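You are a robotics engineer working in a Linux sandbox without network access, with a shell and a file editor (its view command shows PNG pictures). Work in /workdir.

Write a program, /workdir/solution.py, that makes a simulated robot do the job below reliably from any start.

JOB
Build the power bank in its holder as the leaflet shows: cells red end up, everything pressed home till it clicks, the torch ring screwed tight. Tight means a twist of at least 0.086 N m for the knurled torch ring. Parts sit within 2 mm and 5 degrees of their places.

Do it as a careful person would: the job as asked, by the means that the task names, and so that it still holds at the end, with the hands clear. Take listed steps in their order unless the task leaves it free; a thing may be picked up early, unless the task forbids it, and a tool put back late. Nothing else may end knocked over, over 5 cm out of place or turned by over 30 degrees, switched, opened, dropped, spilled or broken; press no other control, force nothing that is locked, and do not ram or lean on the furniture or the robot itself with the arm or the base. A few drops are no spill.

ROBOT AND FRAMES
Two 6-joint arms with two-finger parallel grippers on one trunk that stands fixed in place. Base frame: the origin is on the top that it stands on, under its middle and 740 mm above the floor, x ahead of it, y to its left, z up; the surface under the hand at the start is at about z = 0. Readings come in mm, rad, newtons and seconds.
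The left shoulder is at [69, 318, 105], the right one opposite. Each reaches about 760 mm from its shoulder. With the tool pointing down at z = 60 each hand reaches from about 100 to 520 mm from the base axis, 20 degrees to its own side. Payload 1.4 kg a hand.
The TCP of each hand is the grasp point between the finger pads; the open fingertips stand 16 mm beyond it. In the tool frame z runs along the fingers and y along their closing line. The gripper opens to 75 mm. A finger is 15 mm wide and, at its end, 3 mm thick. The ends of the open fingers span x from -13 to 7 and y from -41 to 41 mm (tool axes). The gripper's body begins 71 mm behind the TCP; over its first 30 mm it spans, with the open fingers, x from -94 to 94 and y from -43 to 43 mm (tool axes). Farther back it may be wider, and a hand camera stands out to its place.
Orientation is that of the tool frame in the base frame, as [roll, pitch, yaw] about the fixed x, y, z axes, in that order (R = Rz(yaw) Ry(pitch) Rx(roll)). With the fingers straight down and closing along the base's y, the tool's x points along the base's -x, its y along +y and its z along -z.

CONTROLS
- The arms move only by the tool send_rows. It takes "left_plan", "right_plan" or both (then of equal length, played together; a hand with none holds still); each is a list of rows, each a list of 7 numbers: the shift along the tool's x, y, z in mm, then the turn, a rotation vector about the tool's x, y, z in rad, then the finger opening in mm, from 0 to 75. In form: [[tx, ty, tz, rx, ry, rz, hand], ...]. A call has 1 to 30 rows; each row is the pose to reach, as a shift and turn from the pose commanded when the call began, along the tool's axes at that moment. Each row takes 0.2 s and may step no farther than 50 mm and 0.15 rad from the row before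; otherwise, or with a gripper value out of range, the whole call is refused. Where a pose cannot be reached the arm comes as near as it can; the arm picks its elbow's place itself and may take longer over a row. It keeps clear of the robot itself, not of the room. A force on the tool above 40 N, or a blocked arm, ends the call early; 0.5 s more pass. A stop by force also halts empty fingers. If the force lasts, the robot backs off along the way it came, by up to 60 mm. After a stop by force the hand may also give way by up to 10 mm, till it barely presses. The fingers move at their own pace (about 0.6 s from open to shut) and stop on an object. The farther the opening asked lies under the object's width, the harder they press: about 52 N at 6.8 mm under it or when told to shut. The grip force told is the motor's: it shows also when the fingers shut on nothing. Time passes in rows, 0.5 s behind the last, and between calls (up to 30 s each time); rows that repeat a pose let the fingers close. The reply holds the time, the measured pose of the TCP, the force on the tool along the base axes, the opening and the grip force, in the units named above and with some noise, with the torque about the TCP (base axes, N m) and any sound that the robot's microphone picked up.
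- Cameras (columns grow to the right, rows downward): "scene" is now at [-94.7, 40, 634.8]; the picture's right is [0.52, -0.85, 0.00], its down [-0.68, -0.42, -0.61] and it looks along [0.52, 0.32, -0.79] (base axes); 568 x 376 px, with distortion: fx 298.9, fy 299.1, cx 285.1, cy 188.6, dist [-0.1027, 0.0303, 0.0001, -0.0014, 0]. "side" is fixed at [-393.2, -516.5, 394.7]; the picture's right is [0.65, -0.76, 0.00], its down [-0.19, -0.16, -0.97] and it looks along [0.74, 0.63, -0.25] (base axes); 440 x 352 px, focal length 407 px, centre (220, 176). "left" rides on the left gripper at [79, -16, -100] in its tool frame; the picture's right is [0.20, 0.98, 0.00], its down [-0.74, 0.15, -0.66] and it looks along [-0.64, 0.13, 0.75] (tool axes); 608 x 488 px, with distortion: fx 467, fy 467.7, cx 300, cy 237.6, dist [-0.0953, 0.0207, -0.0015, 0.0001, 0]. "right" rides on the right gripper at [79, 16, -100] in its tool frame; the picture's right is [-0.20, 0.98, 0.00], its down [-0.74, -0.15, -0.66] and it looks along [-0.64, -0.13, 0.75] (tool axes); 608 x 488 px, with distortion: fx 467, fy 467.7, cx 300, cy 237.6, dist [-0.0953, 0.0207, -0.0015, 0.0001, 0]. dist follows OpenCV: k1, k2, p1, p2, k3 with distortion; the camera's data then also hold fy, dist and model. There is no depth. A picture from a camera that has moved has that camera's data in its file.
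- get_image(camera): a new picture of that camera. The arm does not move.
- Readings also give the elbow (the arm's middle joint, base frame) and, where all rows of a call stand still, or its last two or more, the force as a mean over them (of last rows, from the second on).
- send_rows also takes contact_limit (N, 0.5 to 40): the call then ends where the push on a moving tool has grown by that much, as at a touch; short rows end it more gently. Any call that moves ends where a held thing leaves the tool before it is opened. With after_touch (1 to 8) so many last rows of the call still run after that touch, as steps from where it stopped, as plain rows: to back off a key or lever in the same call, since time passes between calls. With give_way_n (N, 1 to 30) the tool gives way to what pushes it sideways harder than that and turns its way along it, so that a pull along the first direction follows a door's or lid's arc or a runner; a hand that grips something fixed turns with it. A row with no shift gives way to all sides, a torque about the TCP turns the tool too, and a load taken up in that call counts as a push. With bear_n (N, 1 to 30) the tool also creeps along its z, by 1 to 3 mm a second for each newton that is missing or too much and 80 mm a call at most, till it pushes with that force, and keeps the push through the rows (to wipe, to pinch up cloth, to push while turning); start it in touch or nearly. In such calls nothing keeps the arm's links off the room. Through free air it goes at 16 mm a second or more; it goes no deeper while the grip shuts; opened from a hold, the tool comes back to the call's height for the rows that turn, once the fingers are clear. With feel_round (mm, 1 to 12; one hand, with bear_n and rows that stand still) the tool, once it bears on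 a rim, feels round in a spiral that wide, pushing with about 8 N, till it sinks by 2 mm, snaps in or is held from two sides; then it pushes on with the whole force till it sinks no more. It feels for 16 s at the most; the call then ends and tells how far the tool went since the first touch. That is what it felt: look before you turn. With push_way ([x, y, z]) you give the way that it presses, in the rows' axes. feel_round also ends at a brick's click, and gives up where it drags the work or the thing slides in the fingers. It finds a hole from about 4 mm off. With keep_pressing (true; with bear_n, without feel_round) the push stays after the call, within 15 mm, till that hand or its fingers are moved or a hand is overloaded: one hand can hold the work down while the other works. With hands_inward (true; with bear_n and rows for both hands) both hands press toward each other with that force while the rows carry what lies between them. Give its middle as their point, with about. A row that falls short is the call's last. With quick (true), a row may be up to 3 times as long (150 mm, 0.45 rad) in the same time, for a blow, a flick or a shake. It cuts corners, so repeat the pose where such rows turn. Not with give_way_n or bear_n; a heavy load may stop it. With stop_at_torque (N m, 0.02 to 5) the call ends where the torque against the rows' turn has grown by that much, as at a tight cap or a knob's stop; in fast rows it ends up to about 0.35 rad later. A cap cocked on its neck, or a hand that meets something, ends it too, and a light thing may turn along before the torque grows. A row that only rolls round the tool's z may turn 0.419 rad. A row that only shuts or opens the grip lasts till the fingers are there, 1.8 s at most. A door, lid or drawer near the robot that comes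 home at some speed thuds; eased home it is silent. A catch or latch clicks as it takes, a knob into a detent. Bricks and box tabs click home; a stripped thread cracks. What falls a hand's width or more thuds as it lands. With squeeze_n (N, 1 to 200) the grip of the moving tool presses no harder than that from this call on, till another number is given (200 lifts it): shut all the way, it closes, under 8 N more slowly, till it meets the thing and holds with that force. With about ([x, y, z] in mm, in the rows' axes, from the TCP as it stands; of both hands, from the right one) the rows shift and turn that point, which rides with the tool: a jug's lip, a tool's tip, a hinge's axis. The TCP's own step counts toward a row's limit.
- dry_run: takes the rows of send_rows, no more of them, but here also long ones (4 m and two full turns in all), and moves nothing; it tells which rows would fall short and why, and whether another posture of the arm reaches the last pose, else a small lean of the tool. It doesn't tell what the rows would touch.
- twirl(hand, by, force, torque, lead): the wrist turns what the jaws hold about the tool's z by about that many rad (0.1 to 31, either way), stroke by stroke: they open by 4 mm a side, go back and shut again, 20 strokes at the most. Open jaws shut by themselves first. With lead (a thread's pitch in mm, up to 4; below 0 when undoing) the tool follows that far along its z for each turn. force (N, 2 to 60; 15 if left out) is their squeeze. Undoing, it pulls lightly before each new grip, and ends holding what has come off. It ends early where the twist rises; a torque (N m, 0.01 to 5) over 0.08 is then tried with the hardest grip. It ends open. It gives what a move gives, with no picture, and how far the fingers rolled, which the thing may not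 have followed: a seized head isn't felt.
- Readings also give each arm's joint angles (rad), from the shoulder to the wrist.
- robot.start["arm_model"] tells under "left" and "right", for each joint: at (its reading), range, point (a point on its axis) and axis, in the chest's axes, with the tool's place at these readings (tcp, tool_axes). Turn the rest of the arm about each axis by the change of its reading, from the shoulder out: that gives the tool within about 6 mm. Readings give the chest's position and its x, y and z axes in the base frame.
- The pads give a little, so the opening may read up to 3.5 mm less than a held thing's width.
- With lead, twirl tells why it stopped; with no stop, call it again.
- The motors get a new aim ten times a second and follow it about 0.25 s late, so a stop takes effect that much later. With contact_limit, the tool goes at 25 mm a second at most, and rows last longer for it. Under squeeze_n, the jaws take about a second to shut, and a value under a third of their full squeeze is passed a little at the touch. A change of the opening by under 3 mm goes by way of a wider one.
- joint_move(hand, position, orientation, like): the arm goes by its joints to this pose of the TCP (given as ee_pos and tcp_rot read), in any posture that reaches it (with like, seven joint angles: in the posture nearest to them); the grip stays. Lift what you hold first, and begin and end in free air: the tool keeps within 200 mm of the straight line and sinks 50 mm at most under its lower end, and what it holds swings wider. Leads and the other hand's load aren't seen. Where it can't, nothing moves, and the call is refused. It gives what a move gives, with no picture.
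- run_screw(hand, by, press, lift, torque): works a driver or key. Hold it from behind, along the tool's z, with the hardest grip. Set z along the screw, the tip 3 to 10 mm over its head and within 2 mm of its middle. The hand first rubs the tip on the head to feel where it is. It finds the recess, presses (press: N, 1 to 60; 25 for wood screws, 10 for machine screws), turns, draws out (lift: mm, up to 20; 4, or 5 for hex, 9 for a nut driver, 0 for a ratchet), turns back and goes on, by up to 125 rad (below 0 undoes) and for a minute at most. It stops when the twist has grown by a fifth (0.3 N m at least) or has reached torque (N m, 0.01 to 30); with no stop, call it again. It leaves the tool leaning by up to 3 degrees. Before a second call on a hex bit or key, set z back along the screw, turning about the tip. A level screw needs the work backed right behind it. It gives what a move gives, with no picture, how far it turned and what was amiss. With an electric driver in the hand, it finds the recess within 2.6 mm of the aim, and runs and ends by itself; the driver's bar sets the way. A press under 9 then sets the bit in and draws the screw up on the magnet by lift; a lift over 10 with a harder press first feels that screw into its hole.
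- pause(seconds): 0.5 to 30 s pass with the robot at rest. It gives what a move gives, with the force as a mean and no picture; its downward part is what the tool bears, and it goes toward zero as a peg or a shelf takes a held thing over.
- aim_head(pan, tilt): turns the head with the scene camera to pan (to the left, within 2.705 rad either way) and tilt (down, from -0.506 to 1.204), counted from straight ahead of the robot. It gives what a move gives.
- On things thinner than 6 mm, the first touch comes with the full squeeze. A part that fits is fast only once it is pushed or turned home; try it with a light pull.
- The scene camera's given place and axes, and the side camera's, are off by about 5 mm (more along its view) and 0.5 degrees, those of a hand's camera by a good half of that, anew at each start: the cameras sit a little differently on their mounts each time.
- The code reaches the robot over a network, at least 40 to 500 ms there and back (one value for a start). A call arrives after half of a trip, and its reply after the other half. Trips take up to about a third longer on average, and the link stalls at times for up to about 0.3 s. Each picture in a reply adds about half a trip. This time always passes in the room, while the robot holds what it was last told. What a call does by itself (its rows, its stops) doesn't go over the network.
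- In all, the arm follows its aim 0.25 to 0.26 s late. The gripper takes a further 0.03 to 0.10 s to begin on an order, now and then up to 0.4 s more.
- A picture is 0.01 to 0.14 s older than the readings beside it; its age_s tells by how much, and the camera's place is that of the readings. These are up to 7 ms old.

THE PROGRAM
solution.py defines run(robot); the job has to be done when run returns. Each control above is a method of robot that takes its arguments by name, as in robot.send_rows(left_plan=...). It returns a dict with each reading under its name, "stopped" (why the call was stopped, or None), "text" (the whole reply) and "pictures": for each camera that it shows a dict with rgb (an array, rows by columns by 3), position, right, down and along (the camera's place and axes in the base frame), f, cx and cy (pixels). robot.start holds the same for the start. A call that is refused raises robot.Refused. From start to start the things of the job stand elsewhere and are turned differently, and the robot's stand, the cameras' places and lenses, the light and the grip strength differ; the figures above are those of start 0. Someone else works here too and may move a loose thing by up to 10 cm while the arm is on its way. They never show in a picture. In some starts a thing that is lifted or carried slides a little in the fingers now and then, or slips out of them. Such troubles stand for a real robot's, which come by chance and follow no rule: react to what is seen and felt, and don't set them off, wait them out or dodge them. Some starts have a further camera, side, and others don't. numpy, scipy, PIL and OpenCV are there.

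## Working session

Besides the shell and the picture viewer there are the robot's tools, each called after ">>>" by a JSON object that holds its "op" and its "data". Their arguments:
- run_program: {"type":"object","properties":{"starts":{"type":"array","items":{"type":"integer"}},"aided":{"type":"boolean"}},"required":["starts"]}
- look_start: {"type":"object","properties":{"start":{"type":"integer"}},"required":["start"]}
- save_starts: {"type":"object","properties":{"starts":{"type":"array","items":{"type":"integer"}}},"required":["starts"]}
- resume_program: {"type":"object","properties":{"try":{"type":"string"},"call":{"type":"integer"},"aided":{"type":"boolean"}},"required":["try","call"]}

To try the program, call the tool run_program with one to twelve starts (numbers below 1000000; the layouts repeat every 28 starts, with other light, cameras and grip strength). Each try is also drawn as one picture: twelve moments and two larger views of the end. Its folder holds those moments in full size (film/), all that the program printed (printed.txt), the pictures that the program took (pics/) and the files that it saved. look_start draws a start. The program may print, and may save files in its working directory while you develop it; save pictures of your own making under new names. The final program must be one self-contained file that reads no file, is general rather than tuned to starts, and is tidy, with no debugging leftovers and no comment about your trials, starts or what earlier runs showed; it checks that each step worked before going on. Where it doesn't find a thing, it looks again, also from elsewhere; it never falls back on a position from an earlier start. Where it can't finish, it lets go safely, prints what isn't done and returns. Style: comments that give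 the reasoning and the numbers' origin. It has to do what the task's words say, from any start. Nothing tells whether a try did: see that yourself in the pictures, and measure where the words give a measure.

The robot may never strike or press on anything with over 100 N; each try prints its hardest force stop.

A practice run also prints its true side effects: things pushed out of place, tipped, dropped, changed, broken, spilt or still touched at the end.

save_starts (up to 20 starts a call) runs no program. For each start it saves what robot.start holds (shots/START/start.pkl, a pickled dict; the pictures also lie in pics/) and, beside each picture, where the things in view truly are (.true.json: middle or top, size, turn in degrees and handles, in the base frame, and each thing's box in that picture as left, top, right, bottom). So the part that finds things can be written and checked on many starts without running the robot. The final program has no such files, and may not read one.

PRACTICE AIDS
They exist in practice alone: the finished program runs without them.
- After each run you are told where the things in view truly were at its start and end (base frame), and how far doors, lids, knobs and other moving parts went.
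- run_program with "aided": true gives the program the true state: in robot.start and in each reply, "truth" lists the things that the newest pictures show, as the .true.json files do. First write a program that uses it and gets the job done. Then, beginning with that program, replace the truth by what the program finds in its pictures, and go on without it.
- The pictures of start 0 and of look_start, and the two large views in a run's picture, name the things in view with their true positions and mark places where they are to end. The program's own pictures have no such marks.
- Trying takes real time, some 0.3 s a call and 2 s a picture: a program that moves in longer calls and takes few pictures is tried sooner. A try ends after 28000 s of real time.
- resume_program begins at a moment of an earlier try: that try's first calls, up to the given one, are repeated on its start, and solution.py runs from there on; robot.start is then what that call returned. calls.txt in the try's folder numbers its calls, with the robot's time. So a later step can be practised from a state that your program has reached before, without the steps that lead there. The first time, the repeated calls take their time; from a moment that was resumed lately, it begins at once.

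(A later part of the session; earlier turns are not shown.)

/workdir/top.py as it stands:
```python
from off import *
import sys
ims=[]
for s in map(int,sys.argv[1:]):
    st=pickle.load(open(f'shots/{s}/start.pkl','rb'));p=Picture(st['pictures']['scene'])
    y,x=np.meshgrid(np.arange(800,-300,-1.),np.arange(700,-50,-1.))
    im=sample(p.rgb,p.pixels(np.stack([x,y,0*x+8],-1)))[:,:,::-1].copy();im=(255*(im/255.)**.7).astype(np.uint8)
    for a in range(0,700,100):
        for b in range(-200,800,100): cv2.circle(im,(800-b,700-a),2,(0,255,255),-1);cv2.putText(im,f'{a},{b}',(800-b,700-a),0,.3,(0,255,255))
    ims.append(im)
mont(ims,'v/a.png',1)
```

```bash
cd /workdir && cat src/70_job.py; cat dev/base.py dev/full.py dev/top.py
```

```text
# ----------------------------------------------------------------------------
# The job.
# ----------------------------------------------------------------------------
# A step of the leaflet. Heights are those of the part's underside over the table: where it is stopped if it misses
# (entries), how much deeper it can go while held, and where it ends. It still goes in from play mm off.
# force makes it click; 0 if it only lies there.
# Last come where the fingertips can press on it: their places along it, its height there and their opening.
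Step = collections.namedtuple("Step", "kind entries depth seat play force spots top opening")
STEPS = (Step(BLUE_PLATE, (20.8,), 0, 11, 1.4, 0, (10.5, -31.5, 31.5), 2, 0),
         Step(GREY_SPACER, (18.2,), 4, 13, 1, 12, (10.5, -31.5, 31.5), 10, 0),
         *[Step(CELL, (23,), 3, 13, 1.2, 16, (0, 0), 64, 0)] * CELL.count,
         Step(ORANGE_SPACER, (77.5,), 3.5, 70.5, 1.2, 14, (10.5, -31.5, 31.5), 10, 16),
         Step(RED_PLATE, (85.5,), 2.7, 80.5, 1, 0, (10.5, -31.5, 31.5), 2, 16),
         Step(BOARD, (85.5,), 2.5, 83, 1, 14, (10.5, -10.5), 6, 0),
         Step(SLEEVE, (80.5, 18.2), 4, 13.5, 1, 14, (), 80, 0),
         Step(COVER, (92,), 3.5, 88, 0.8, 16, (0, 0), 18, 20),
         Step(REFLECTOR, (106,), 4, 98, 0.7, 0, (0, 0), 10, 10),
         Step(RING, (106.5,), 3.3, 103.7, 0.6, 0, (), 12, 0))
RING_HOME = 99  # the ring's height when it is screwed down, three turns after its thread takes
TIGHT = 0.086  # N m


class Job(Handler):
    def places(self, step):
        """Where a step's part belongs, in the holder's frame, in each way that the hand may face."""
        if step.kind is CELL:
            # Row by row, away from the camera first, so that no cell hides the next one's foot.
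            free = [at for at in GRID if all(apart(shift(*at), thing.pose) > 9 for thing in self.built if thing.kind is CELL)]
            return [flat(*min(free, key=lambda at: (at[1], -way * at[0])), step.seat, yaw) for way, yaw in ((1, 0), (-1, np.pi))]
        place = shift(z=step.seat)
        if step.kind in (RED_PLATE, BOARD):  # they go on the pins of the orange spacer, which sways with the cells
            spacer = next(thing.pose for thing in self.built if thing.kind is ORANGE_SPACER)
            place = flat(*spacer[:2, 3], step.seat, yaw_of(spacer))
        return self.turnings(step.kind, [place])

    def look_past(self, arm):
        """Measures both the work and the held thing in one picture."""
        self.weigh_up(arm)
        self.fix(arm, arm.view)

    def peek(self, arm, goal):
        """A large part hides the work under it. So the hand first stops aside, where edges that run both ways show."""
        over = shift(z=max(14, self.stack + 9 - goal[2, 3])) @ goal

        def shown(offset):
            camera = inv(self.holder) @ over @ shift(*offset) @ inv(arm.held) @ arm.model.mount
            edges = self.work_edges(camera[:3, 3])
            edges = edges[arm.view.sees(arm.view.project(apply(inv(camera), edges[:, :3])), 8)]
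            return min(24, *(edges[:, 6:8] ** 2).sum(0)) - np.hypot(*offset) / 25

        for offset in sorted(itertools.product((0, -25, -50, -75), (0, -45, 45, -65, 65, -85, 85)), key=shown, reverse=True):
            T = over @ shift(*offset) @ inv(arm.held)
            if arm.room(T) > -0.1 and arm.travel(arm.aloft(arm.leaning(T), over[2, 3], arm.load), self.ceiling):
                self.look_past(arm)
                break
        arm.follow([arm.aloft(arm.leaning(over @ inv(arm.held)), over[2, 3], arm.load)], 0.6)

    def enter(self, arm, step, goal):
        """Brings the held part over goal and lowers it by the step's depth. Each miss tells where the opening is not;
        the next aim is where it then most likely is. The camera is least sure along x, its line of sight."""
        kind, depth, offsets = step.kind, step.depth, np.array(around(0.3, 10))
        odds = (1 + ((offsets / (1.7, 1.3)) ** 2).sum(1)) ** -2.5

        def takes(offset):
            return np.exp(-((offsets - offset) ** 2).sum(1) / (2 * step.play ** 2))

        for _ in range(12):
            aim = goal @ shift(*max(offsets, key=lambda offset: odds @ takes(offset)))
            for _ in range(3):
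                arm.follow([arm.above(aim @ inv(arm.held), 5.5)], 0.25)
                self.look_past(arm)
                trimmed = arm.local @ arm.model.tool(arm.q + arm.need(arm.held, aim)[0]) @ arm.held
                if tilt_of(inv(aim) @ trimmed) < 1.2 * DEG and self.sunk(arm, goal) < -1.5:
                    break
                log(" tilted", tilt_of(inv(aim) @ trimmed) / DEG, self.sunk(arm, goal))  #D
            arm.line_up(arm.held, aim, 0.45, (3 if kind.round else 0.35) * DEG)
            arm.lower(arm.held, aim @ shift(z=-depth), free=False)
            if self.sunk(arm, goal) < 0.6 * depth and not arm.clicked:
                arm.push(4, TIP, 1)
            log(" entered", vec(inv(goal) @ arm.pose @ arm.held), arm.clicked)  #D
            if self.sunk(arm, goal) > 0.45 * depth or arm.clicked or not depth:
                return
            log(" MISSED")  #D
            odds *= 1 - 0.8 * takes((inv(goal) @ arm.pose @ arm.held)[:2, 3])
            arm.lower(arm.held, aim @ shift(z=4), free=False)
        raise Trouble(f"the {kind.name} does not go in")

    @staticmethod
    def sunk(arm, goal):
        return goal[2, 3] - (arm.pose @ arm.held)[2, 3]

    def touch(self, arm, spot, opening=0):
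        """Sets the fingertips on a spot, given in the holder's frame. Gives the pose that they were to take."""
        goal = flat(*apply(self.holder, spot), yaw_of(arm.pose @ DOWN)) @ DOWN
        arm.straight(shift(z=goal[2, 3] + 8 - (arm.pose @ TIP)[2, 3]) @ arm.pose, pace=0.3)
        arm.opening = opening
        arm.follow([arm.above(goal @ inv(TIP), 6)], 0.3)
        arm.line_up(TIP, goal, 1.5, 5 * DEG)
        arm.lower(TIP, shift(z=-1.5) @ goal, free=False)
        return goal

    def press(self, arm, step, place, proud):
        """Presses on a part, here and there and each time harder, till it clicks."""
        for count, along in enumerate(step.spots):
            self.touch(arm, apply(place, (along, 0, step.top + proud)), step.opening)
            before = arm.pose @ TIP  #D
            arm.push(max(step.force, 4) * (1 + 0.3 * count), TIP, (arm.pose @ TIP)[2, 3] - step.seat - step.top)
            log(" pressed", (inv(self.holder) @ before)[:3, 3], "to", (inv(self.holder) @ arm.pose @ TIP)[:3, 3], arm.clicked)  #D
            if arm.clicked:
                break

    def view_work(self, arm, place, size):
        """A picture of a box in the work, with the hand empty."""
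        picture = self.look_over(arm, (self.holder @ place, size), yaw_of(arm.pose @ DOWN))
        self.fix(arm, picture)
        return picture

    def locate(self, picture, part):
        """A part's pose in the holder's frame as the picture shows it, or None if it is not there."""
        kind, guess = part.kind, inv(picture.pose) @ self.holder @ part.pose
        edges, prior = (cell_top_edges, spread(5, 5, 0.1, 0.1, 0.1, 1)) if kind is CELL else (kind.edges, spread(2, 2, 3, 3, 3, 2))
        fit = best_fit(picture, edges, guess, prior, (5, 14), ((0, 0, 0), (0, 0, 5)))
        keep(self.busy, picture, kind.name, fit=fit.pose)  #D
        log(" measure", kind.name, round(fit.share, 2), vec(inv(guess) @ fit.pose), truly(self.holder @ part.pose, kind) if kind is not CELL else "")  #D
        return part.pose @ inv(guess) @ fit.pose if fit.share > 0.5 else None

    def sits(self, arm, part):
        """Looks at a part in the work. Tells whether it sits in its place, and gives its pose."""
        seen = self.locate(self.view_work(arm, *part.box), part)
        return seen is not None and np.linalg.norm((seen - part.pose)[:3, 3]) < 1.8 and tilt_of(seen) < 3 * DEG, seen

    def set_in(self, arm, step, place):
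        """Brings the held part into its place, pushes it home if the fingers have room, and lets go.
        Gives how far it then stands proud."""
        kind = step.kind
        goals = [self.holder @ place @ shift(z=entry - step.seat) for entry in step.entries]
        neighbours = [(place - thing.pose)[:2, 3] for thing in self.built if kind is thing.kind and apart(place, thing.pose) < 25]
        if step.entries[0] > 60:
            self.peek(arm, goals[0])
        else:  # a cell comes down 4 mm clear of its neighbours, as the gap between them is only 3 mm
            self.travel(arm, arm.leaning(self.holder @ shift(*sum(neighbours, np.zeros(2)) / 5, 14) @ inv(self.holder) @ goals[0] @ inv(arm.held)))
        arm.clicked = False
        for goal in goals:
            if self.sunk(arm, goal) < -20:
                arm.straight(shift(z=9) @ goal @ inv(arm.held), pace=0.3, free=False)
            self.enter(arm, step, goal)
        if step.force and not any(abs(way[1]) > 10 for way in neighbours):
            for force in (step.force, 1.5 * step.force):
                arm.push(force, arm.held @ shift(z=kind.tip), -self.sunk(arm, self.holder @ place))
                log(" pushed", force, vec(inv(self.holder @ place) @ arm.pose @ arm.held), arm.clicked)  #D
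                if arm.clicked:
                    break
        proud = -self.sunk(arm, self.holder @ place)
        arm.let_go(2.5 if kind is CELL else 12)
        return proud

    def put_in(self, step):
        kind, places = step.kind, self.places(step)
        if kind is ORANGE_SPACER:
            self.right_cells()
        goals = [self.holder @ place @ shift(z=step.entries[0] - step.seat) for place in places]
        grip = self.fetch(kind, goals)
        arm, place = grip.arm, next(place for place, goal in zip(places, goals) if goal is grip.goal)
        for _ in range(3):
            proud = self.set_in(arm, step, place)
            part = Thing(kind, place, merit=0)
            self.built.append(part)
            if step.force and not arm.clicked:
                self.press(arm, step, place, proud)
            if kind is CELL and arm.clicked:
                return  # they are looked at when all are in
            seated, seen = self.sits(arm, part)
            if not seated:
                self.press(arm, step, place, 8 if seen is None else max(0, seen[2, 3] - step.seat) + 30 * tilt_of(seen))
                seated, seen = self.sits(arm, part)
            if seated or arm.clicked:
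                part.merit, part.pose = 1, seen if seated and kind is ORANGE_SPACER else place
                return
            self.built.remove(part)
            if seen is None:
                break
            self.seen.append(Thing(kind, self.holder @ seen))
            self.pick(self.seen[-1], grip._replace(yaw=0))
        raise Trouble(f"the {kind.name} does not sit in its place")

    def right_cells(self):
        """A cell that was brushed leans in its pocket. The fingertips draw its top back, as the spacer takes only 1.5 mm."""
        arm, cells = self.busy, [thing for thing in self.built if thing.kind is CELL]
        for _ in range(4):
            picture = self.view_work(arm, np.eye(4), (102, 39, 77))
            tops = [(cell.pose, self.locate(picture, cell)) for cell in cells]
            leaning = [(place, seen) for place, seen in tops if seen is not None and apart(place, seen) > 1.2]
            for place, seen in sorted(leaning, key=lambda pair: -apart(*pair)):
                start = self.touch(arm, seen[:3, 3] + (0, 0, 64))
                start[:3, 3] = (arm.pose @ TIP)[:3, 3]
                way, lead = (self.holder @ (place - seen))[:3, 3] * (1, 1, 0), np.zeros(3)
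                for _ in range(6):  # the soft wrist gives way, so the aim runs on till the tips have come that far
                    short = way - (arm.pose @ TIP - start)[:3, 3] * (1, 1, 0)
                    log("  drag", way, short)  #D
                    if short @ way < 0.4 * np.linalg.norm(way):
                        break
                    lead += 1.5 * short / np.linalg.norm(short)
                    arm.straight(shift(*short + lead) @ arm.pose, pace=0.1, free=False, bear=5)
                arm.push(1, TIP, 0)
            if not leaning:
                break

    def screw(self, arm, ring):
        """Turns the ring down its thread (1.5 mm a turn) in half turns, with a light squeeze, so that the pads slip
        before anything can strip. Near the end it goes in short steps, as pads that slip for long run off the ring.
        Once it stops, it is twisted with the hardest grip."""
        way = arm.outward(self.holder)[0]

        def hold(angle):
            height = max(RING_HOME, ring.pose[2, 3] - 1.5 * (90 - angle) / 360)
            return flat(*(self.holder @ ring.pose)[:2, 3], height, np.arctan2(way[1], way[0]) + angle * DEG) @ hold_at(0, RING.tip + 1)

        def arc(start, end):
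            return [arm.leaning(inv(arm.local) @ hold(angle)) for angle in np.linspace(start, end, int(abs(end - start) / 8) + 2)[1:]]

        def take_hold():
            picture = arm.look()
            self.fix(arm, picture)
            seen = self.locate(picture, ring)
            if seen is not None:
                ring.pose = shift(*seen[:3, 3])
            arm.line_up(TIP, hold(90) @ TIP, 1, 4 * DEG)
            if abs((arm.pose - hold(90))[2, 3]) > 1.5:
                arm.lower(TIP, hold(90) @ TIP)

        self.travel(arm, arm.leaning(shift(z=18) @ hold(90)), 50)
        arm.straight(hold(90), pace=0.2)
        self.again = take_hold, arc, hold  #D
        stopped = False
        for _ in range(20):
            take_hold()
            if stopped:
                arm.grip(0, squeeze_n=200)
                borne = [arm.twist(4 * TIGHT) for _ in range(3)]
                log("  borne", np.array(borne), vec(inv(hold(90)) @ arm.pose), arm.width)  #D
                if min(borne[1:]) > 2 * TIGHT and arm.width > RING.size[1] - 4:
                    return arm.grip(50)
                arm.grip(40)
            arm.grip(0, squeeze_n=15)
            stride = 30 if ring.pose[2, 3] < RING_HOME + 2 else 90
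            for angle in range(90 - stride, -91, -stride):
                felt = -arm.STIFFNESS[5] * arm.follow(arc(angle + stride, angle), free=False, bear=2)[5]
                log("  turned", angle, round(felt, 2), vec(inv(hold(angle)) @ arm.pose), arm.reply[arm.hand + "_wrist_torque"], arm.width)  #D
                stopped = felt > TIGHT and stride == 30
                if stopped:
                    break
            arm.grip(50)
            arm.follow(arc(angle, 90))
        raise Trouble("the torch ring does not come tight")

    def persist(self, action, *arguments):
        """Does something, and begins anew after a trouble, five times at most."""
        count = len(self.built)
        for left in range(4, -1, -1):
            try:
                if left < 4 and self.busy:
                    self.recover()
                    del self.built[count:]
                return action(*arguments)
            except (Trouble, self.robot.Refused) as trouble:
                log("TROUBLE", trouble, [(f.name, f.lineno) for f in traceback.extract_tb(trouble.__traceback__)])  #D
                if not left or "was found" in str(trouble) and left < 3:
                    raise

    def work(self):
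        steps = list(STEPS)
        try:
            self.persist(self.find_holder)
            self.persist(self.take_stock)
            log(' '.join(f"{t.kind.name[:4]}({t.pose[0,3]:.0f},{t.pose[1,3]:.0f},{t.pose[2,3]:.0f};{yaw_of(t.pose)/DEG:.0f})" for t in self.things))  #D
            pickle.dump((self.holder, [(t.kind.name, t.pose) for t in self.things]), open('things.pkl', 'wb'))  #D
            while steps:
                log("===", steps[0].kind.name, "t", self.busy.reply["clock"], "call", self.robot.n)  #D
                self.persist(self.put_in, steps[0])
                if steps[0].kind is RING:
                    self.persist(self.screw, self.busy, self.built[-1])
                del steps[0]
            print("The power bank is built and the torch ring is tight.")
        except (Trouble, self.robot.Refused) as trouble:
            print(f"Stopped, as {trouble}. Not done:", ", ".join(step.kind.name for step in steps))
        self.withdraw()

    def withdraw(self):
        """Puts down whatever is held, and takes the hand away from the work."""
        for _ in range(3):
            try:
                if self.busy:
                    self.recover()
                return self.park()
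            except (Trouble, self.robot.Refused) as trouble:
                print(f"The hand is not clear yet, as {trouble}.")


def run(robot):
    Job(robot).work()


import pickle,os,time,traceback
cv2.setNumThreads(1)
np.set_printoptions(precision=2,suppress=True,linewidth=250)
LOG=[];VIEWS=[]
def log(*a):
    with open('log.txt','a') as f: print(*a,file=f)
def vec(T): return to_vec(T)*[1,1,1,1/DEG,1/DEG,1/DEG]
class Rec:
    def __init__(s,robot,n0=0): s.r=robot;s.start=robot.start;s.Refused=robot.Refused;s.n=n0
    def __getstate__(s): return {'n':s.n}
    def __setstate__(s,d): s.__dict__.update(d)
    def __getattr__(s,n):
        if n.startswith('__'): raise AttributeError(n)
        def f(**k):
            r=getattr(s.r,n)(**k);s.n+=1
            LOG.append((s.n,n,{a:b for a,b in k.items() if 'plan' not in a},{a:b for a,b in r.items() if a not in('pictures','text')}))
            ex={a:b for a,b in r.items() if not a.startswith(('left_','right_','chest','head','stops so')) and a not in('pictures','text','truth','clock','taken') and 'joints allow' not in a and b}
            if ex: log('   #',s.n,n,str(ex)[:330])
            return r
        return f
def keep(arm,p,tag,**k):
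    if not hasattr(p,'jpg'): p.jpg=cv2.imencode('.jpg',p.rgb[:,:,::-1],[cv2.IMWRITE_JPEG_QUALITY,96,cv2.IMWRITE_JPEG_SAMPLING_FACTOR,cv2.IMWRITE_JPEG_SAMPLING_FACTOR_444])[1]
    VIEWS.append(dict(tag=tag,n=arm.robot.n,jpg=p.jpg,focal=p.focal,centre=p.centre,dist=p.dist,pose=p.pose,clear=cv2.imencode('.png',p.clear.astype(np.uint8))[1],q=arm.q,width=arm.width,hand=arm.hand,mount=arm.model.mount,**k))
def truly(T,kind):
    for l in LOG[::-1]:
        if l[1]=='get_image': return [(t['centre'],t['yaw'],t['tilt']) for t in l[3].get('truth',[]) if {'cover':'top','cell':'lithium'}.get(kind.name,kind.name) in t['name'] and np.linalg.norm(np.array(t['centre'][:2])-T[:2,3])<(14 if kind is CELL else 60)]
def run(robot):
    import sys,types
    m=types.ModuleType('sol');m.__dict__.update(globals());sys.modules['sol']=m
    for v in list(globals().values()):
        if isinstance(v,(type,types.FunctionType)) and v.__module__==__name__: v.__module__='sol'
    t=time.time()
    try: main(Rec(robot))
    except Exception: log(traceback.format_exc());print(traceback.format_exc()[-300:])
    finally: log('end',len(LOG),'calls',round(time.time()-t),'s, cpu',round(time.process_time()));pickle.dump((LOG,VIEWS),open('log.pkl','wb'))
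def main(robot):
    Job(robot).work()
def main(robot):
    global STEPS
    STEPS=STEPS[-4:];Job(robot).work()
```

```bash
cd /workdir && cat src/40_arm.py src/45_move.py; cat off.py; cat t39.py
```

```text
# ----------------------------------------------------------------------------
# The hand's camera, and how far the arm's readings are off.
# ----------------------------------------------------------------------------
# A finger's corners in the tool's frame, y counted from its pad, as measured in the hand's own pictures:
# from the root along the inner far edge to the tip, and back along the outer near edge.
FINGER = np.array([[-47.36, 2.01, -31.2], [-7.8, -0.45, 13.29], [4.5, 0.25, 16.6], [6.01, 2.61, 16.11],
                   [5.96, 7.53, -11.52], [6.13, 20.48, -42.95]])
FINGER_ROOT = np.array([[6, 23, -60], [-75, 2, -62], [-75, 23, -62]])
OPEN = 75.0


def nominal_mount(hand):
    s = 1 if hand == "left" else -1
    along, right = np.array([-0.6428, 0.1335 * s, 0.7543]), np.array([0.2033 * s, 0.979, 0])
    X = shift(78.6, -16.3 * s, -100)
    X[:3, :3] = Rotation.from_matrix(np.c_[right, np.cross(along, right), along]).as_matrix()
    return X


def finger_edges(opening):
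    edges = []
    for side in ((1, 1, 1), (1, -1, 1)):
        corners = (FINGER + (0, opening / 2, 0)) * side
        outs = np.array([(0, -1, 0), (0, -1, 0), (1, 0, 1), (0, 1, 0), (0, 1, 0)]) * side
        for a, b, out, count in zip(corners, corners[1:], outs, (24, 8, 2, 12, 16)):
            edges.append(line(0.9 * a + 0.1 * b, 0.1 * a + 0.9 * b, out, -2 * BRIGHT, count))
    return np.vstack(edges)


def blot(picture, points, grow):
    """Marks what a convex body (its corners, in the camera's frame) hides in the picture."""
    mask = np.zeros(picture.clear.shape, np.uint8)
    hull = cv2.convexHull(np.rint(np.clip(picture.project(points), -3000, 3000)).astype(np.int32))
    cv2.fillConvexPoly(mask, hull, 1)
    cv2.polylines(mask, [hull], True, 1, 2 * grow)
    picture.clear &= mask == 0


def twists(T):
    """How small shifts and turns along the axes of the frame T move the frame that T is given in."""
    R, p = T[:3, :3], T[:3, 3]
    J = np.zeros((6, 6))
    J[:3, :3] = J[3:, 3:] = R
    J[:3, 3:] = np.array([[0, -p[2], p[1]], [p[2], 0, -p[0]], [-p[1], p[0], 0]]) @ R
    return J


def jacobian(hand, q):
    """The tool's pose, and how it shifts and turns along its own axes with each joint."""
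    *frames, tool = joint_frames(hand, q)
    frames = inv(tool) @ frames
    axes = frames[range(6), :3, JOINT_AXIS]
    return tool, np.vstack([np.cross(frames[:, :3, 3], axes).T, axes.T])


class ArmModel:
    """Where the tool and its camera truly are at given joint readings."""

    # What each error is expected to be, in sixes: the base's pose, the joints' zeros, their scales,
    # the tool's pose on the wrist and the camera's pose on its mount. The 2 to 6 degrees by which the task says
    # the hand is off lie mostly in the wrist's pitch.
    SIGMA = np.r_[30, 30, 30, np.array([0.7, 0.9, 0.2, 1, 1, 1, 4.5, 1.5, 2]) * DEG, 0.004, 0.008, 0.005, 0.007, 0.012, 0.002,
                  1.5, 1.5, 1.0, 0.3 * DEG, 0.3 * DEG, 1.5 * DEG, 1.6, 1.6, 3.0, [0.3 * DEG] * 3]
    PLAY = np.array([0.1, 0.07, 0.07, 0.1, 0.1, 0.07]) * DEG  # the gears' play, which the motors do not read

    def __init__(self, hand):
        self.hand, self.nominal = hand, nominal_mount(hand)
        self.set(np.zeros(len(self.SIGMA)))

    def set(self, errors):
        self.errors = errors
        foot = shift(*ARM_BASE[self.hand])
        self.base = foot @ from_vec(errors[:6]) @ inv(foot)
        self.zero, self.scale = errors[6:12], 1 + errors[12:18]
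        self.wrist = from_vec(errors[18:24])
        self.mount = self.nominal @ from_vec(errors[24:])

    def links(self, q):
        """The angles at which the links truly stand. The errors act through the joints: each is off by as much as
        gives the tool's error to first order, which is much when the arm is stretched."""
        tool, J = jacobian(self.hand, q)
        return q + np.linalg.solve(J, to_vec(inv(tool) @ self.base @ tool_at(self.hand, q * self.scale + self.zero) @ self.wrist))

    def tool(self, q):
        return tool_at(self.hand, self.links(q))

    def rough_joints(self, T):
        q = joints_for(self.hand, inv(self.base) @ T @ inv(self.wrist))
        return None if q is None else (q - self.zero) / self.scale

    def joints(self, T):
        """The readings at which the tool has the pose T, which must be in reach."""
        aim, q = T, self.rough_joints(T)
        for _ in range(3):
            aim = T @ inv(self.tool(q)) @ aim
            better = self.rough_joints(aim)
            if better is None:
                break
            q = better
        return q

    def rooms(self, T):
        """How far (rad) each joint is from its end at this tool pose, as read and in truth; below 0 out of reach.
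        Once the elbow reads 1.4 times straighter than it is, stretching it gains nothing."""
        read, true = both = self.rough_joints(T), joints_for(self.hand, T)
        if read is None or true is None:
            return -np.ones(6)
        rooms = np.minimum(both - JOINT_LOW, JOINT_HIGH - both).min(0)
        rooms[2] = min(rooms[2], 3 * (read[2] - STRETCHED) - 2.2 * (true[2] - STRETCHED))
        return rooms

    def slopes(self, q, frame):
        """How the camera moves with each error, as shifts and turns in a given frame."""
        F = [inv(frame) @ self.base @ T for T in joint_frames(self.hand, q * self.scale + self.zero)]
        joints = np.column_stack([twists(T)[:, 3 + axis] for T, axis in zip(F, JOINT_AXIS)])
        return np.hstack([twists(inv(frame) @ shift(*ARM_BASE[self.hand])), joints, joints * q,
                          twists(F[6] @ self.wrist), twists(F[6] @ self.wrist @ self.mount)])

    def miss_ahead(self):
        """How far the tool is from where it is read when it works straight ahead, and how that changes with each error."""
        T = shift(*ARM_BASE[self.hand]) @ shift(320, 0, -25)
        q = joints_for(self.hand, T @ DOWN)
        return (self.tool(q) - T)[:3, 3], self.slopes(q, T)[:3] * (np.arange(len(self.SIGMA)) < 24)

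    def scatter(self, slopes):
        """The covariance of what the model cannot know of one pose."""
        J = slopes[:, 6:12] * self.PLAY
        return J @ J.T + np.linalg.inv(spread(0.15, 0.15, 0.15, 0.04, 0.04, 0.03))


class Calibration:
    """Finds the holder's pose and both arms' errors together, from all pictures of the holder and the fingers."""

    HOLDER_SIGMA = np.array([5.0, 5.0, 2 * DEG])  # how well the scene camera gives its x, y and yaw

    def __init__(self, models, holder):
        self.models, self.holder, self.first = models, holder, holder
        self.holder_views, self.finger_views = [], []
        self.sigma = np.r_[self.HOLDER_SIGMA, ArmModel.SIGMA, ArmModel.SIGMA]
        self.covariance = np.diag(self.sigma ** 2)

    def columns(self, model):
        count = len(model.SIGMA)
        return np.r_[:3, 3 + count * self.models.index(model) + np.arange(count)]

    def expect(self, model, q):
        """The holder's pose in the camera's frame, how the unknowns move it, and its scatter."""
        slopes = model.slopes(q, self.holder)
        return inv(model.tool(q) @ model.mount) @ self.holder, np.c_[np.eye(6)[:, [0, 1, 5]], -slopes], model.scatter(slopes)

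    def prior(self, model, q):
        pose, J, scatter = self.expect(model, q)
        k = self.columns(model)
        return pose, np.linalg.inv(scatter + J @ self.covariance[np.ix_(k, k)] @ J.T)

    def solve(self, rounds=2):
        for _ in range(rounds):
            moved = to_vec(inv(self.first) @ self.holder)[[0, 1, 5]]
            A = np.diag(self.sigma ** -2.0)
            b = -A @ np.concatenate([moved] + [model.errors for model in self.models])
            for model in self.models:  # however large the errors are, they leave the tool within some 2 mm there
                k, (miss, J) = self.columns(model)[3:], model.miss_ahead()
                A[np.ix_(k, k)] += J.T @ J / 2 ** 2
                b[k] -= J.T @ miss / 2 ** 2
            terms = [(self.columns(model), fit, *self.expect(model, q)) for model, q, fit in self.holder_views]
            terms += [(self.columns(model)[-6:], fit, inv(model.mount), -twists(model.mount),
                       np.linalg.inv(spread(0.1, 0.1, 0.1, 0.3, 0.3, 0.3))) for model, fit in self.finger_views]
            for k, fit, pose, J, scatter in terms:
                miss = to_vec(inv(pose) @ fit.pose)
                soften = np.linalg.inv(np.eye(6) + fit.info @ scatter)
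                info = soften @ fit.info
                trust = 1 / (1 + miss @ info @ miss / 40) if len(self.holder_views) > 6 else 1
                A[np.ix_(k, k)] += trust * J.T @ info @ J
                b[k] += trust * J.T @ (info @ miss + soften @ fit.pull)
            self.covariance = np.linalg.inv(A)
            step = self.covariance @ b
            self.holder = self.holder @ flat(step[0], step[1], 0, step[2])
            for model in self.models:
                model.set(model.errors + step[self.columns(model)[3:]])


# ----------------------------------------------------------------------------
# Moving one arm.
# ----------------------------------------------------------------------------
TIP = shift(2, 0, 16.6)  # the fingers' lowest point, with which they press
PARKED = np.array([0, -50, 5, -60, 0, 0]) * DEG  # leaning back, out of the scene camera's view and the other arm's way
WRIST = shift(-44, 0, -240)  # the end of the forearm, in the tool's frame
# The gripper's body (as the task gives it), its camera and its wrist, as points in the tool's frame.
BODY = np.array([(x, y, z) for x in range(-94, 12, 21) for y in range(-44, 45, 22) for z in (-71, -101)]
                + [(x, y, z) for x, z in ((45, -100), (70, -95), (94, -86), (105, -105), (75, -135)) for y in range(-42, 43, 21)]
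                + [(-44 + 42 * np.cos(a), 42 * np.sin(a), z) for a in np.arange(8) * np.pi / 4 for z in (-140, -190)])


@functools.lru_cache(maxsize=None)
def finger_points(opening):
    outline = np.vstack([FINGER, FINGER[:2] + [(0, 14, 0), (0, 4, 0)], FINGER_ROOT])
    pairs = ((1, 0), (7, 6), (7, 3), (2, 4), (3, 4), (4, 5), (5, 10))
    points = np.vstack([np.linspace(outline[a], outline[b], 6) for a, b in pairs]) + (0, opening / 2, 0)
    return np.vstack([points, points * (1, -1, 1)])


class Trouble(Exception):
    """A step did not go as planned."""


class Arm:
    # How far a joint's aim has to lie beyond it before friction lets it follow (measured by stepping to and fro).
    STICK = np.array([0.45, 0.7, 0.6, 0.66, 0.62, 0.55]) * DEG
    # How far a motor reads ahead of its link while it pulls, as the hand's camera shows.
    WIND_UP = np.array([0.14, 0, 0, 0.15, 0.11, 0.04]) * DEG
    STIFFNESS = np.array([90, 90, 90, 10, 10, 10])  # N m per rad, measured by pressing on the holder

    def __init__(self, robot, hand):
        self.robot, self.hand = robot, hand
        self.model = ArmModel(hand)
        self.clicked = False  # whether a part was heard to snap home
        self.aim = None  # the joints of the commanded pose
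        self.astray = True  # whether the commanded pose is only roughly known, as after a stop
        self.read(robot.start)
        self.opening = OPEN
        self.aloft_opening = None  # a height, and the opening that the fingers are to take when they get there
        self.lags = []  # of each free move: the joints, the way each went last, and how far it stayed behind its aim
        self.local = np.eye(4)  # what the last pictures of the work add to the model
        self.sure = None  # the inverse covariance of that
        self.thing, self.held, self.girth = None, None, 0  # what the fingers hold, its pose in the tool's frame, and its width there
        self.view = None  # the last picture of that, with it masked

    def read(self, reply, swung=0):
        """Takes the joints from both their own readings and the tool's, which are rounded apart.
        swung is the way in which the first joint has just been turned."""
        self.reply = reply
        q = read_joints(reply, self.hand)
        tool, J = jacobian(self.hand, q)
        JW = J.T @ spread(0.18, 0.18, 0.18, 0.04, 0.04, 0.04)
        q += np.linalg.solve(JW @ J + np.eye(6) / (0.04 * DEG) ** 2, JW @ to_vec(inv(tool) @ read_pose(reply, self.hand)))
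        if not self.astray:
            q -= self.WIND_UP * np.r_[swung, np.tanh((self.aim - q)[1:] / (0.5 * DEG))]
            if not swung:  # its motor bears no weight and wanders in the play, while the arm stays put
                q[0] = np.clip(self.q[0], q[0] - 0.25 * DEG, q[0] + 0.25 * DEG)
        self.q = q
        self.width = reply[self.hand + "_grip_width"]
        self.clicked |= any(word in str(reply.get("heard")) for word in ("snap", "click"))

    @property
    def pose(self):
        return self.local @ self.model.tool(self.q)

    @property
    def load(self):
        """The hand and what it holds, as points in the tool's frame."""
        return np.vstack([finger_points(self.opening), BODY] + ([apply(self.held, self.thing.kind.corners)] if self.thing else []))

    def friction(self, q):
        """For each joint near the posture q: the lead of its aim that makes up for its weight, and the lead that
        overcomes its friction. Fitted to the moves so far, near and recent ones counting most."""
        if not self.lags:
            return np.zeros(6), self.STICK
        at, way, lag = np.array(self.lags[-80:]).transpose(1, 0, 2)
        near = 0.02 + np.exp(-(((at - q) / [1.5, 0.25, 0.25, 0.3, 0.3, 0.6]) ** 2).sum(1) / 2)
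        weight = (near * 0.96 ** np.arange(len(near))[::-1])[:, None] * abs(way)
        n, cross = weight.sum(0), (weight * way).sum(0)
        a, b = (weight * (lag - way * self.STICK)).sum(0), (weight * (way * lag - self.STICK)).sum(0)
        det = (n + 0.3) * (n + 1) - cross ** 2
        return (a * (n + 1) - b * cross) / det, self.STICK + (b * (n + 0.3) - a * cross) / det

    def room(self, T):
        return self.model.rooms(inv(self.local) @ T).min()

    def joints(self, T):
        if self.room(T) < 0.015:
            raise Trouble("a pose is out of reach")
        return self.model.joints(inv(self.local) @ T)

    def learn_aim(self, rise=0.0):
        """Rows count from the commanded pose, which is not told; a joint_move to where the tool is sets it."""
        T = shift(z=rise) @ tool_at(self.hand, self.q + self.friction(self.q)[0])
        self.read(self.robot.joint_move(hand=self.hand, position=T[:3, 3].tolist(),
                                        orientation=Rotation.from_matrix(T[:3, :3]).as_euler("xyz").tolist(),
                                        like=list(self.reply[self.hand + "_joint angles"])))
        self.aim, self.astray = joints_for(self.hand, T), False

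    def rows(self, aims):
        origin, rows, last = inv(tool_at(self.hand, self.aim)), [], np.zeros(3)
        for q in aims:
            v = to_vec(origin @ tool_at(self.hand, q))
            beyond = v[3:] * (1 - 2 * np.pi / max(np.linalg.norm(v[3:]), 1e-9))  # the same turn, counted past a half turn
< truncated lines 289-325 >
...) + 1
            rows += [a + (b - a) * i / count for i in range(1, count + 1)]
            a = b
        return rows

    def follow(self, path, pace=1.0, free=True, bear=0.0):
        """Moves through a list of joint readings, each joint's aim leading it by what its friction takes.
        free says that the tool touches nothing, so that the friction can be learnt from the move;
        bear is a force with which the fingertips press down meanwhile. Gives how far each joint fell short."""
        rows = np.array(self.steps(self.q, path, pace))
        moves = np.diff(np.vstack([self.q, rows]), axis=0)
        ways = np.sign(moves) * (abs(moves) > 1e-4)
        for before, way in zip(ways, ways[1:]):  # a joint that has arrived keeps half its lead, so its play stays taken up
            way += 0.5 * np.sign(before) * (way == 0)
        rest, stick = self.friction(rows[-1])
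        slack = rows + rest + ([bear * self.per_newton(q, TIP) for q in rows] if bear else 0)
        aims = list(slack + ways * stick)
        if abs(moves[-1]).max() > 0.03:  # ease out, lest the arm overshoot
            aims.insert(-1, aims[-1] - 0.25 * moves[-1])
        if len(aims) == 1:  # the robot ignores steps under a millimetre, so take a run-up within the friction
            aims.insert(0, slack[0] - moves[0] - 0.3 * ways[0] * stick)
        last = aims[-1]
        aims += [last] * 2 + [slack[-1] + 0.45 * np.sign(ways[-1]) * stick]  # wait for the arm, then slacken so that it cannot creep
        self.send(self.steps(self.aim, aims, 1.09), np.sign(ways[-1, 0]))
        if free:
            self.lags.append((self.q, np.trunc(ways[-1]), last - np.clip(self.q, rows[-1] - 0.6 * DEG, rows[-1] + 0.6 * DEG)))
        LOG[-1][3]['follow'] = (rows[-1], self.q, moves[-1], last - rows[-1], self.hand, free)  #D
        return rows[-1] - self.q

    def straight(self, *poses, **options):
        """Moves along straight lines through these true poses."""
        path, T = [], self.pose
        for U in poses:
            v = to_vec(inv(T) @ U)
            count = int(np.linalg.norm(v[:3]) / 20) + 1
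            path += [self.joints(T @ from_vec(v * i / count)) for i in range(1, count + 1)]
            T = U
        self.follow(path, **options)

    def outward(self, T):
        """The level way from the arm's base to the tool, and the distance."""
        way = (T[:3, 3] - ARM_BASE[self.hand]) * (1, 1, 0)
        return way / np.linalg.norm(way), np.linalg.norm(way)

    def leaning(self, T):
        """The joints for a pose on the way. Where the arm cannot hold it, the fingers lean outward till it can,
        while the wrist keeps its distance from the arm's base."""
        way = self.outward(T @ WRIST)[0]
        lean = from_vec([0, 0, 0, *np.cross(way, (0, 0, 2 * DEG))])
        for _ in range(40):
            if self.model.rooms(T)[1:4].min() > 0.05:
                return np.clip(self.model.joints(T), JOINT_LOW + 0.03, JOINT_HIGH - 0.03)
            T = shift(*T[:3, 3]) @ lean @ shift(*-T[:3, 3]) @ T
            T = shift(*way * np.clip(170 - self.outward(T @ WRIST)[1], 0, 12)) @ T
        raise Trouble("a pose on the way is out of reach")

    def aloft(self, q, height, load):
        """The joints q, raised if need be till the hand and its load (points in the tool's frame) clear this height."""
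        for _ in range(3):
            T = self.model.tool(q)
            rise = height - apply(T, load)[:, 2].min()
            if rise > 1:
                q = self.leaning(shift(z=rise) @ T)
        return q

    def way_up(self, q, height, load, swing):
        """Straight up from q. Before a swing the hand also comes within 400 mm of its base,
        where it passes what stands at the back of the table."""
        low = apply(self.model.tool(q), load)[:, 2].min()
        path = [q]
        for z in np.linspace(low, height, int(max(height - low, 0) / 22) + 2)[1:] if low < height - 1 else ():
            path.append(self.aloft(path[-1], z, load))
        path += path[-1:] * 2 * (len(path) > 1)  # the arm trails its aim, and would cut the corner
        T = self.model.tool(path[-1])
        way, reach = self.outward(T)
        if swing and low < height + 100 and reach > 400:
            path += [self.aloft(self.leaning(shift(*way * (400 - reach) * t) @ T), height + 20, load) for t in (0.5, 1)]
        return path

    def route(self, goal, height, start=None):
        """A path to the joints goal: up, across above this height, and down."""
        start, load = self.q if start is None else start, self.load
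        swing = apart(self.model.tool(goal), self.model.tool(start)) > 80
        up, down = self.way_up(start, height, load, swing), self.way_up(goal, height, load, swing)
        across = [self.aloft(q, height, load) for q in self.steps(up[-1], [down[-1]], 0.9)]
        return up[1:] + across + down[-2::-1]

    def clear_route(self, goal, height, then=()):
        """A path to the joints goal that the robot allows, as well as the postures after it; else None.
        Where the robot itself is in the way, the wrist turns straight ahead of the arm."""
        path = self.route(goal, height)
        if self.allows(path, then):
            return path
        ends = [self.aloft(q, height + 70 * (self.thing is not None), TIP[None, :3, 3]) for q in (self.q, goal)]
        if max(abs(q[0]) for q in ends) > 0.7:
            ends = [np.r_[np.clip(q[0], -0.7, 0.7), q[1:]] for q in ends]
            path = self.route(ends[0], height) + self.route(ends[1], height, ends[0]) + self.route(goal, height, ends[1])
            if self.allows(path, then):
                return path
        return None

    def can_reach(self, postures, opening, height):
        before, self.opening = self.opening, opening
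        path = self.clear_route(postures[0], height, postures[1:])
        self.opening = before
        return path is not None

    def travel(self, goal, height, opening=None):
        """Goes to the joints goal, and sets the fingers to an opening once they are up. Tells whether there was a way."""
        path = self.clear_route(goal, height)
        if path:
            self.local, self.sure = np.eye(4), None
            self.aloft_opening = None if opening is None else (height - 12, opening)
            self.follow(path)
        return bool(path)

    def above(self, T, height):
        """The joints from which the shoulder alone lowers the tool by that height to the pose T."""
        return self.joints(T) - np.eye(6)[1] * height / (self.outward(T)[1] - 20)

    def need(self, point, goal):
        """What the shoulder and the wrist's joints must do to bring a frame that rides on the tool to goal (place and yaw),
        and how far off it lands (x, y, yaw) by the shoulder alone."""
        level = inv(goal) @ shift(*goal[:3, 3])
        q, free, kept = self.q.copy(), [1, 3, 4, 5], [0, 1, 2, 5]
        for _ in range(3):
            at = self.model.tool(q) @ point @ level
            J = self.model.slopes(q, at)[kept, 6:12]
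            q[free] += np.linalg.solve(J[:, free], to_vec(inv(self.local @ at) @ goal @ level)[kept])
        return q - self.q, (J[:, 3:] @ (q - self.q)[3:])[[0, 1, 3]]

    def nudge(self, need, **options):
        """Moves some joints a little, while friction holds the others still."""
        self.follow([self.q + need], 0.12, **options)

    def line_up(self, point, goal, within, yaw_within):
        """Trims the wrist till the shoulder alone would bring the point to its goal."""
        for tries in range(5):
            need, off = self.need(point, goal)
            if np.hypot(*off[:2]) < within + 0.06 * tries and abs(off[2]) < yaw_within:
                break
            self.nudge(np.where(abs(need) > [9, 9, 9, within / 450, within / 320, 0.7 * yaw_within], need, 0))
        log(" lined", tries, off * [1, 1, 57.3])  #D

    def lower(self, point, goal, within=0.4, tries=1, **options):
        """Lowers the point to its goal's height by the shoulder alone, which keeps it on a known arc."""
        for _ in range(tries):
            self.nudge(self.need(point, goal)[0] * np.eye(6)[1], **options)
            if abs((self.pose @ point)[2, 3] - goal[2, 3]) < within:
                break

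    def per_newton(self, q, point):
        """How far each joint's aim has to lie beyond it for a point of the tool to press straight down with 1 N."""
        return -self.model.slopes(q, shift(*(self.model.tool(q) @ point)[:3, 3]))[2, 6:12] / 1000 / self.STIFFNESS

    def push(self, force, point, travel):
        """Presses straight down with a point of the tool, which is expected to sink by travel, and eases off to 2 N.
        Each joint's aim is set beyond it by just what gives its share of the force, so that the soft wrist
        neither folds nor shoves sideways."""
        end = self.joints(shift(z=-max(travel, 0)) @ self.pose)
        rest, stick = self.friction(end)
        lead = rest + stick * np.clip((end - self.q) / (0.5 * DEG), -1, 1)
        per_newton = self.per_newton(end, point)
        aims = [self.q + lead + t * (end - self.q + force * per_newton) for t in np.arange(1, 6) / 5]
        aims += [aims[-1]] * 3 + [end + rest + f * per_newton for f in (force / 2, 2)]
        self.send(self.steps(self.aim, aims))

    def twist(self, torque):
        """Twists clockwise with this torque (N m), by setting the last joint's aim just so far beyond it.
        Gives what is left of the torque once the joint has followed as far as it can."""
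        rest, stick = self.friction(self.q)
        start, lead = self.q + rest, np.eye(6)[5] * (torque / self.STIFFNESS[5] + np.sign(torque) * stick[5])
        self.send([start - share * lead for share in (0.3, 0.6, 1, 1, 1)])
        return torque - self.STIFFNESS[5] * (start - rest - self.q)[5]

    def grip(self, opening, **options):
        self.opening = opening
        self.send([self.aim], **options)

    def let_go(self, wider):
        self.thing = None
        self.grip(self.girth + wider)

    def look(self):
        """A picture of the hand's camera, placed by the model, with the fingers masked."""
        picture = Picture(self.robot.get_image(camera=self.hand)["pictures"][self.hand])
        picture.pose = self.pose @ self.model.mount
        picture.clear[round(0.83 * picture.height):] = False  # the gripper's rails
        for side in ((1, 1, 1), (1, -1, 1)):
            corners = (np.vstack([FINGER, FINGER_ROOT]) + (0, self.width / 2, 0)) * side
            for piece in ([0, 1, 2, 3, 4], [0, 4, 5, 6, 7, 8]):
                blot(picture, apply(inv(self.model.mount), corners[piece]), 4)
        return picture
import glob
for _f in sorted(glob.glob('/workdir/src/*.py'))+['/workdir/dev/base.py']: exec(compile(open(_f).read(),_f,'exec'))
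from mont import *
from scipy.optimize import least_squares
log=print
def getlog(run): return pickle.load(open(glob.glob(f'/workdir/runs/{run}')[0]+'/log.pkl','rb'))
def topic(v):
    p=Picture.__new__(Picture);p.rgb=v['rgb'] if 'rgb' in v else cv2.imdecode(v['jpg'],1)[:,:,::-1].copy();p.height,p.width=p.rgb.shape[:2];p.focal,p.centre,p.dist,p.pose=v['focal'],v['centre'],v['dist'],v['pose']
    p.smooth=cv2.GaussianBlur(p.rgb.astype(np.float32),(0,0),0.7);p.clear=(np.unpackbits(v['clear']).reshape(p.height,p.width) if 'rgb' in v else cv2.imdecode(v['clear'],0))>0;p.v=v;return p
def pics(run,tag=None): return [topic(v) for v in getlog(run)[1] if tag is None or v['tag'].startswith(tag)]
def draw(p,shape,T,fit=None,sc=2,size=None,crop=True):
    uv=p.project(apply(T,shape(inv(T)[:3,3])[:,:3]))
    lo=np.clip(uv.min(0)-15,0,[p.width-10,p.height-10]);hi=np.clip(uv.max(0)+15,lo+10,[p.width,p.height])
    if not crop: lo=np.zeros(2);hi=np.array([p.width,p.height])
    if size: sc=size/(hi-lo).max()
    im=p.rgb[:,:,::-1].copy();im[~p.clear]=im[~p.clear]*0.7+[40,0,0]
    im=cv2.resize(im,None,fx=sc,fy=sc,interpolation=cv2.INTER_CUBIC)
    for u in uv: cv2.circle(im,tuple(np.rint(((u+.5)*sc-.5)*16).astype(int).tolist()),16,(255,0,255),-1,cv2.LINE_AA,4)
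    if fit is not None and fit.count:
        for u in p.project(apply(T,fit.points)): cv2.circle(im,tuple(np.rint(((u+.5)*sc-.5)*16).astype(int).tolist()),16,(0,255,255),-1,cv2.LINE_AA,4)
    lo=lo*sc;hi=hi*sc
    return im[int(lo[1]):int(hi[1]),int(lo[0]):int(hi[0])][::-1,::-1].copy()
_s=open('/workdir/shapes_dev.py').read();exec(_s[_s.index('def shapefit'):])

class Mock:
    """kinematic stand-in for checking the code's flow"""
    Refused=ValueError
    def __init__(s,n=0):
        s.start=pickle.load(open(f'/workdir/shots/{n}/start.pkl','rb'));s.r={k:v for k,v in s.start.items() if k not in('pictures','arm_model','text')};s.n=0;s.rows=0
    def put(s,h,T,like=None):
        q=least_squares(lambda q:to_vec(inv(T)@tool_at(h,q))*[1,1,1,200,200,200],read_joints(s.r,h)).x;g=1 if h=='left' else -1
        if (q<JOINT_LOW).any() or (q>JOINT_HIGH).any(): print('LIMIT',q/DEG)
        s.r[h+'_ee_pos']=T[:3,3];s.r[h+'_tcp_rot']=Rotation.from_matrix(T[:3,:3]).as_euler('xyz');s.r[h+'_joint angles']=[-g*q[0],q[1],0,q[2]+np.pi/2,q[3]+np.pi/2,g*q[4]+np.pi/2,g*q[5]]
    def joint_move(s,hand,position,orientation,like):
        s.put(hand,read_pose({'a_ee_pos':position,'a_tcp_rot':orientation},'a'));return dict(s.r,stopped=None)
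    def send_rows(s,**k):
        h='left' if 'left_plan' in k else 'right';T=P=read_pose(s.r,h)
        for r in k[h+'_plan']:
            U=T@from_vec(r);v=to_vec(inv(P)@U);P=U;s.rows+=1
            if np.linalg.norm(v[:3])>50 or np.linalg.norm(v[3:])>.15: print('REFUSED',v)
            s.put(h,U)
        return dict(s.r,stopped=None)
    def get_image(s,camera): return {'pictures':s.start['pictures']}
    def aim_head(s,**k): return {}
    def dry_run(s,**k): return {}
def bench(H,cls=None):
    b=(cls or Bench)(Rec(Mock()))
    for arm in b.arms: arm.learn_aim(15);b.lenses[arm]=arm.look()
    b.calibration=Calibration([a.model for a in b.arms],H);b.arms.sort(key=lambda a:a.outward(H)[1]);return b
from t38 import *
G=collections.defaultdict(list)
for run,i,v,t in U:
    p=topic(v);S=list(streaks(p));c=np.array(t['centre'])
    S=[s for s in S if np.linalg.norm(np.cross(c-s.eye,s.ray))<45]
    print(run[-2:],i,round(np.linalg.norm(c-p.pose[:3,3])),[s.whole for s in S],end=' | ')
    if S and S[0].whole: G[(run,t['centre'][0],t['tilt'])].append((i,S[0],c))
print()
for k,g in G.items():
    T=cell_pose([s for _,s,_ in g]);print(k,len(g),apply(T,(0,0,32.5))-g[0][2],np.arccos(T[2,2])/DEG,np.arctan2(T[1,2],T[0,2])/DEG)
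    print('   per view deg',[(i,round(np.cross(s.ray,s.way)@T[:3,2]/DEG,1)) for i,s,_ in g])
    E=[]
    for tri in itertools.combinations(g,3):
        sv=np.linalg.svd([np.cross(s.ray,s.way) for _,s,_ in tri])[1]
        T=cell_pose([s for _,s,_ in tri]);E.append(np.r_[apply(T,(0,0,32.5))-g[0][2],np.arccos(T[2,2])/DEG-k[2],sv[1]])
    if E: E=np.array(E);print(np.percentile(E[E[:,4]>0.15],[0,10,50,90,100],axis=0))
```

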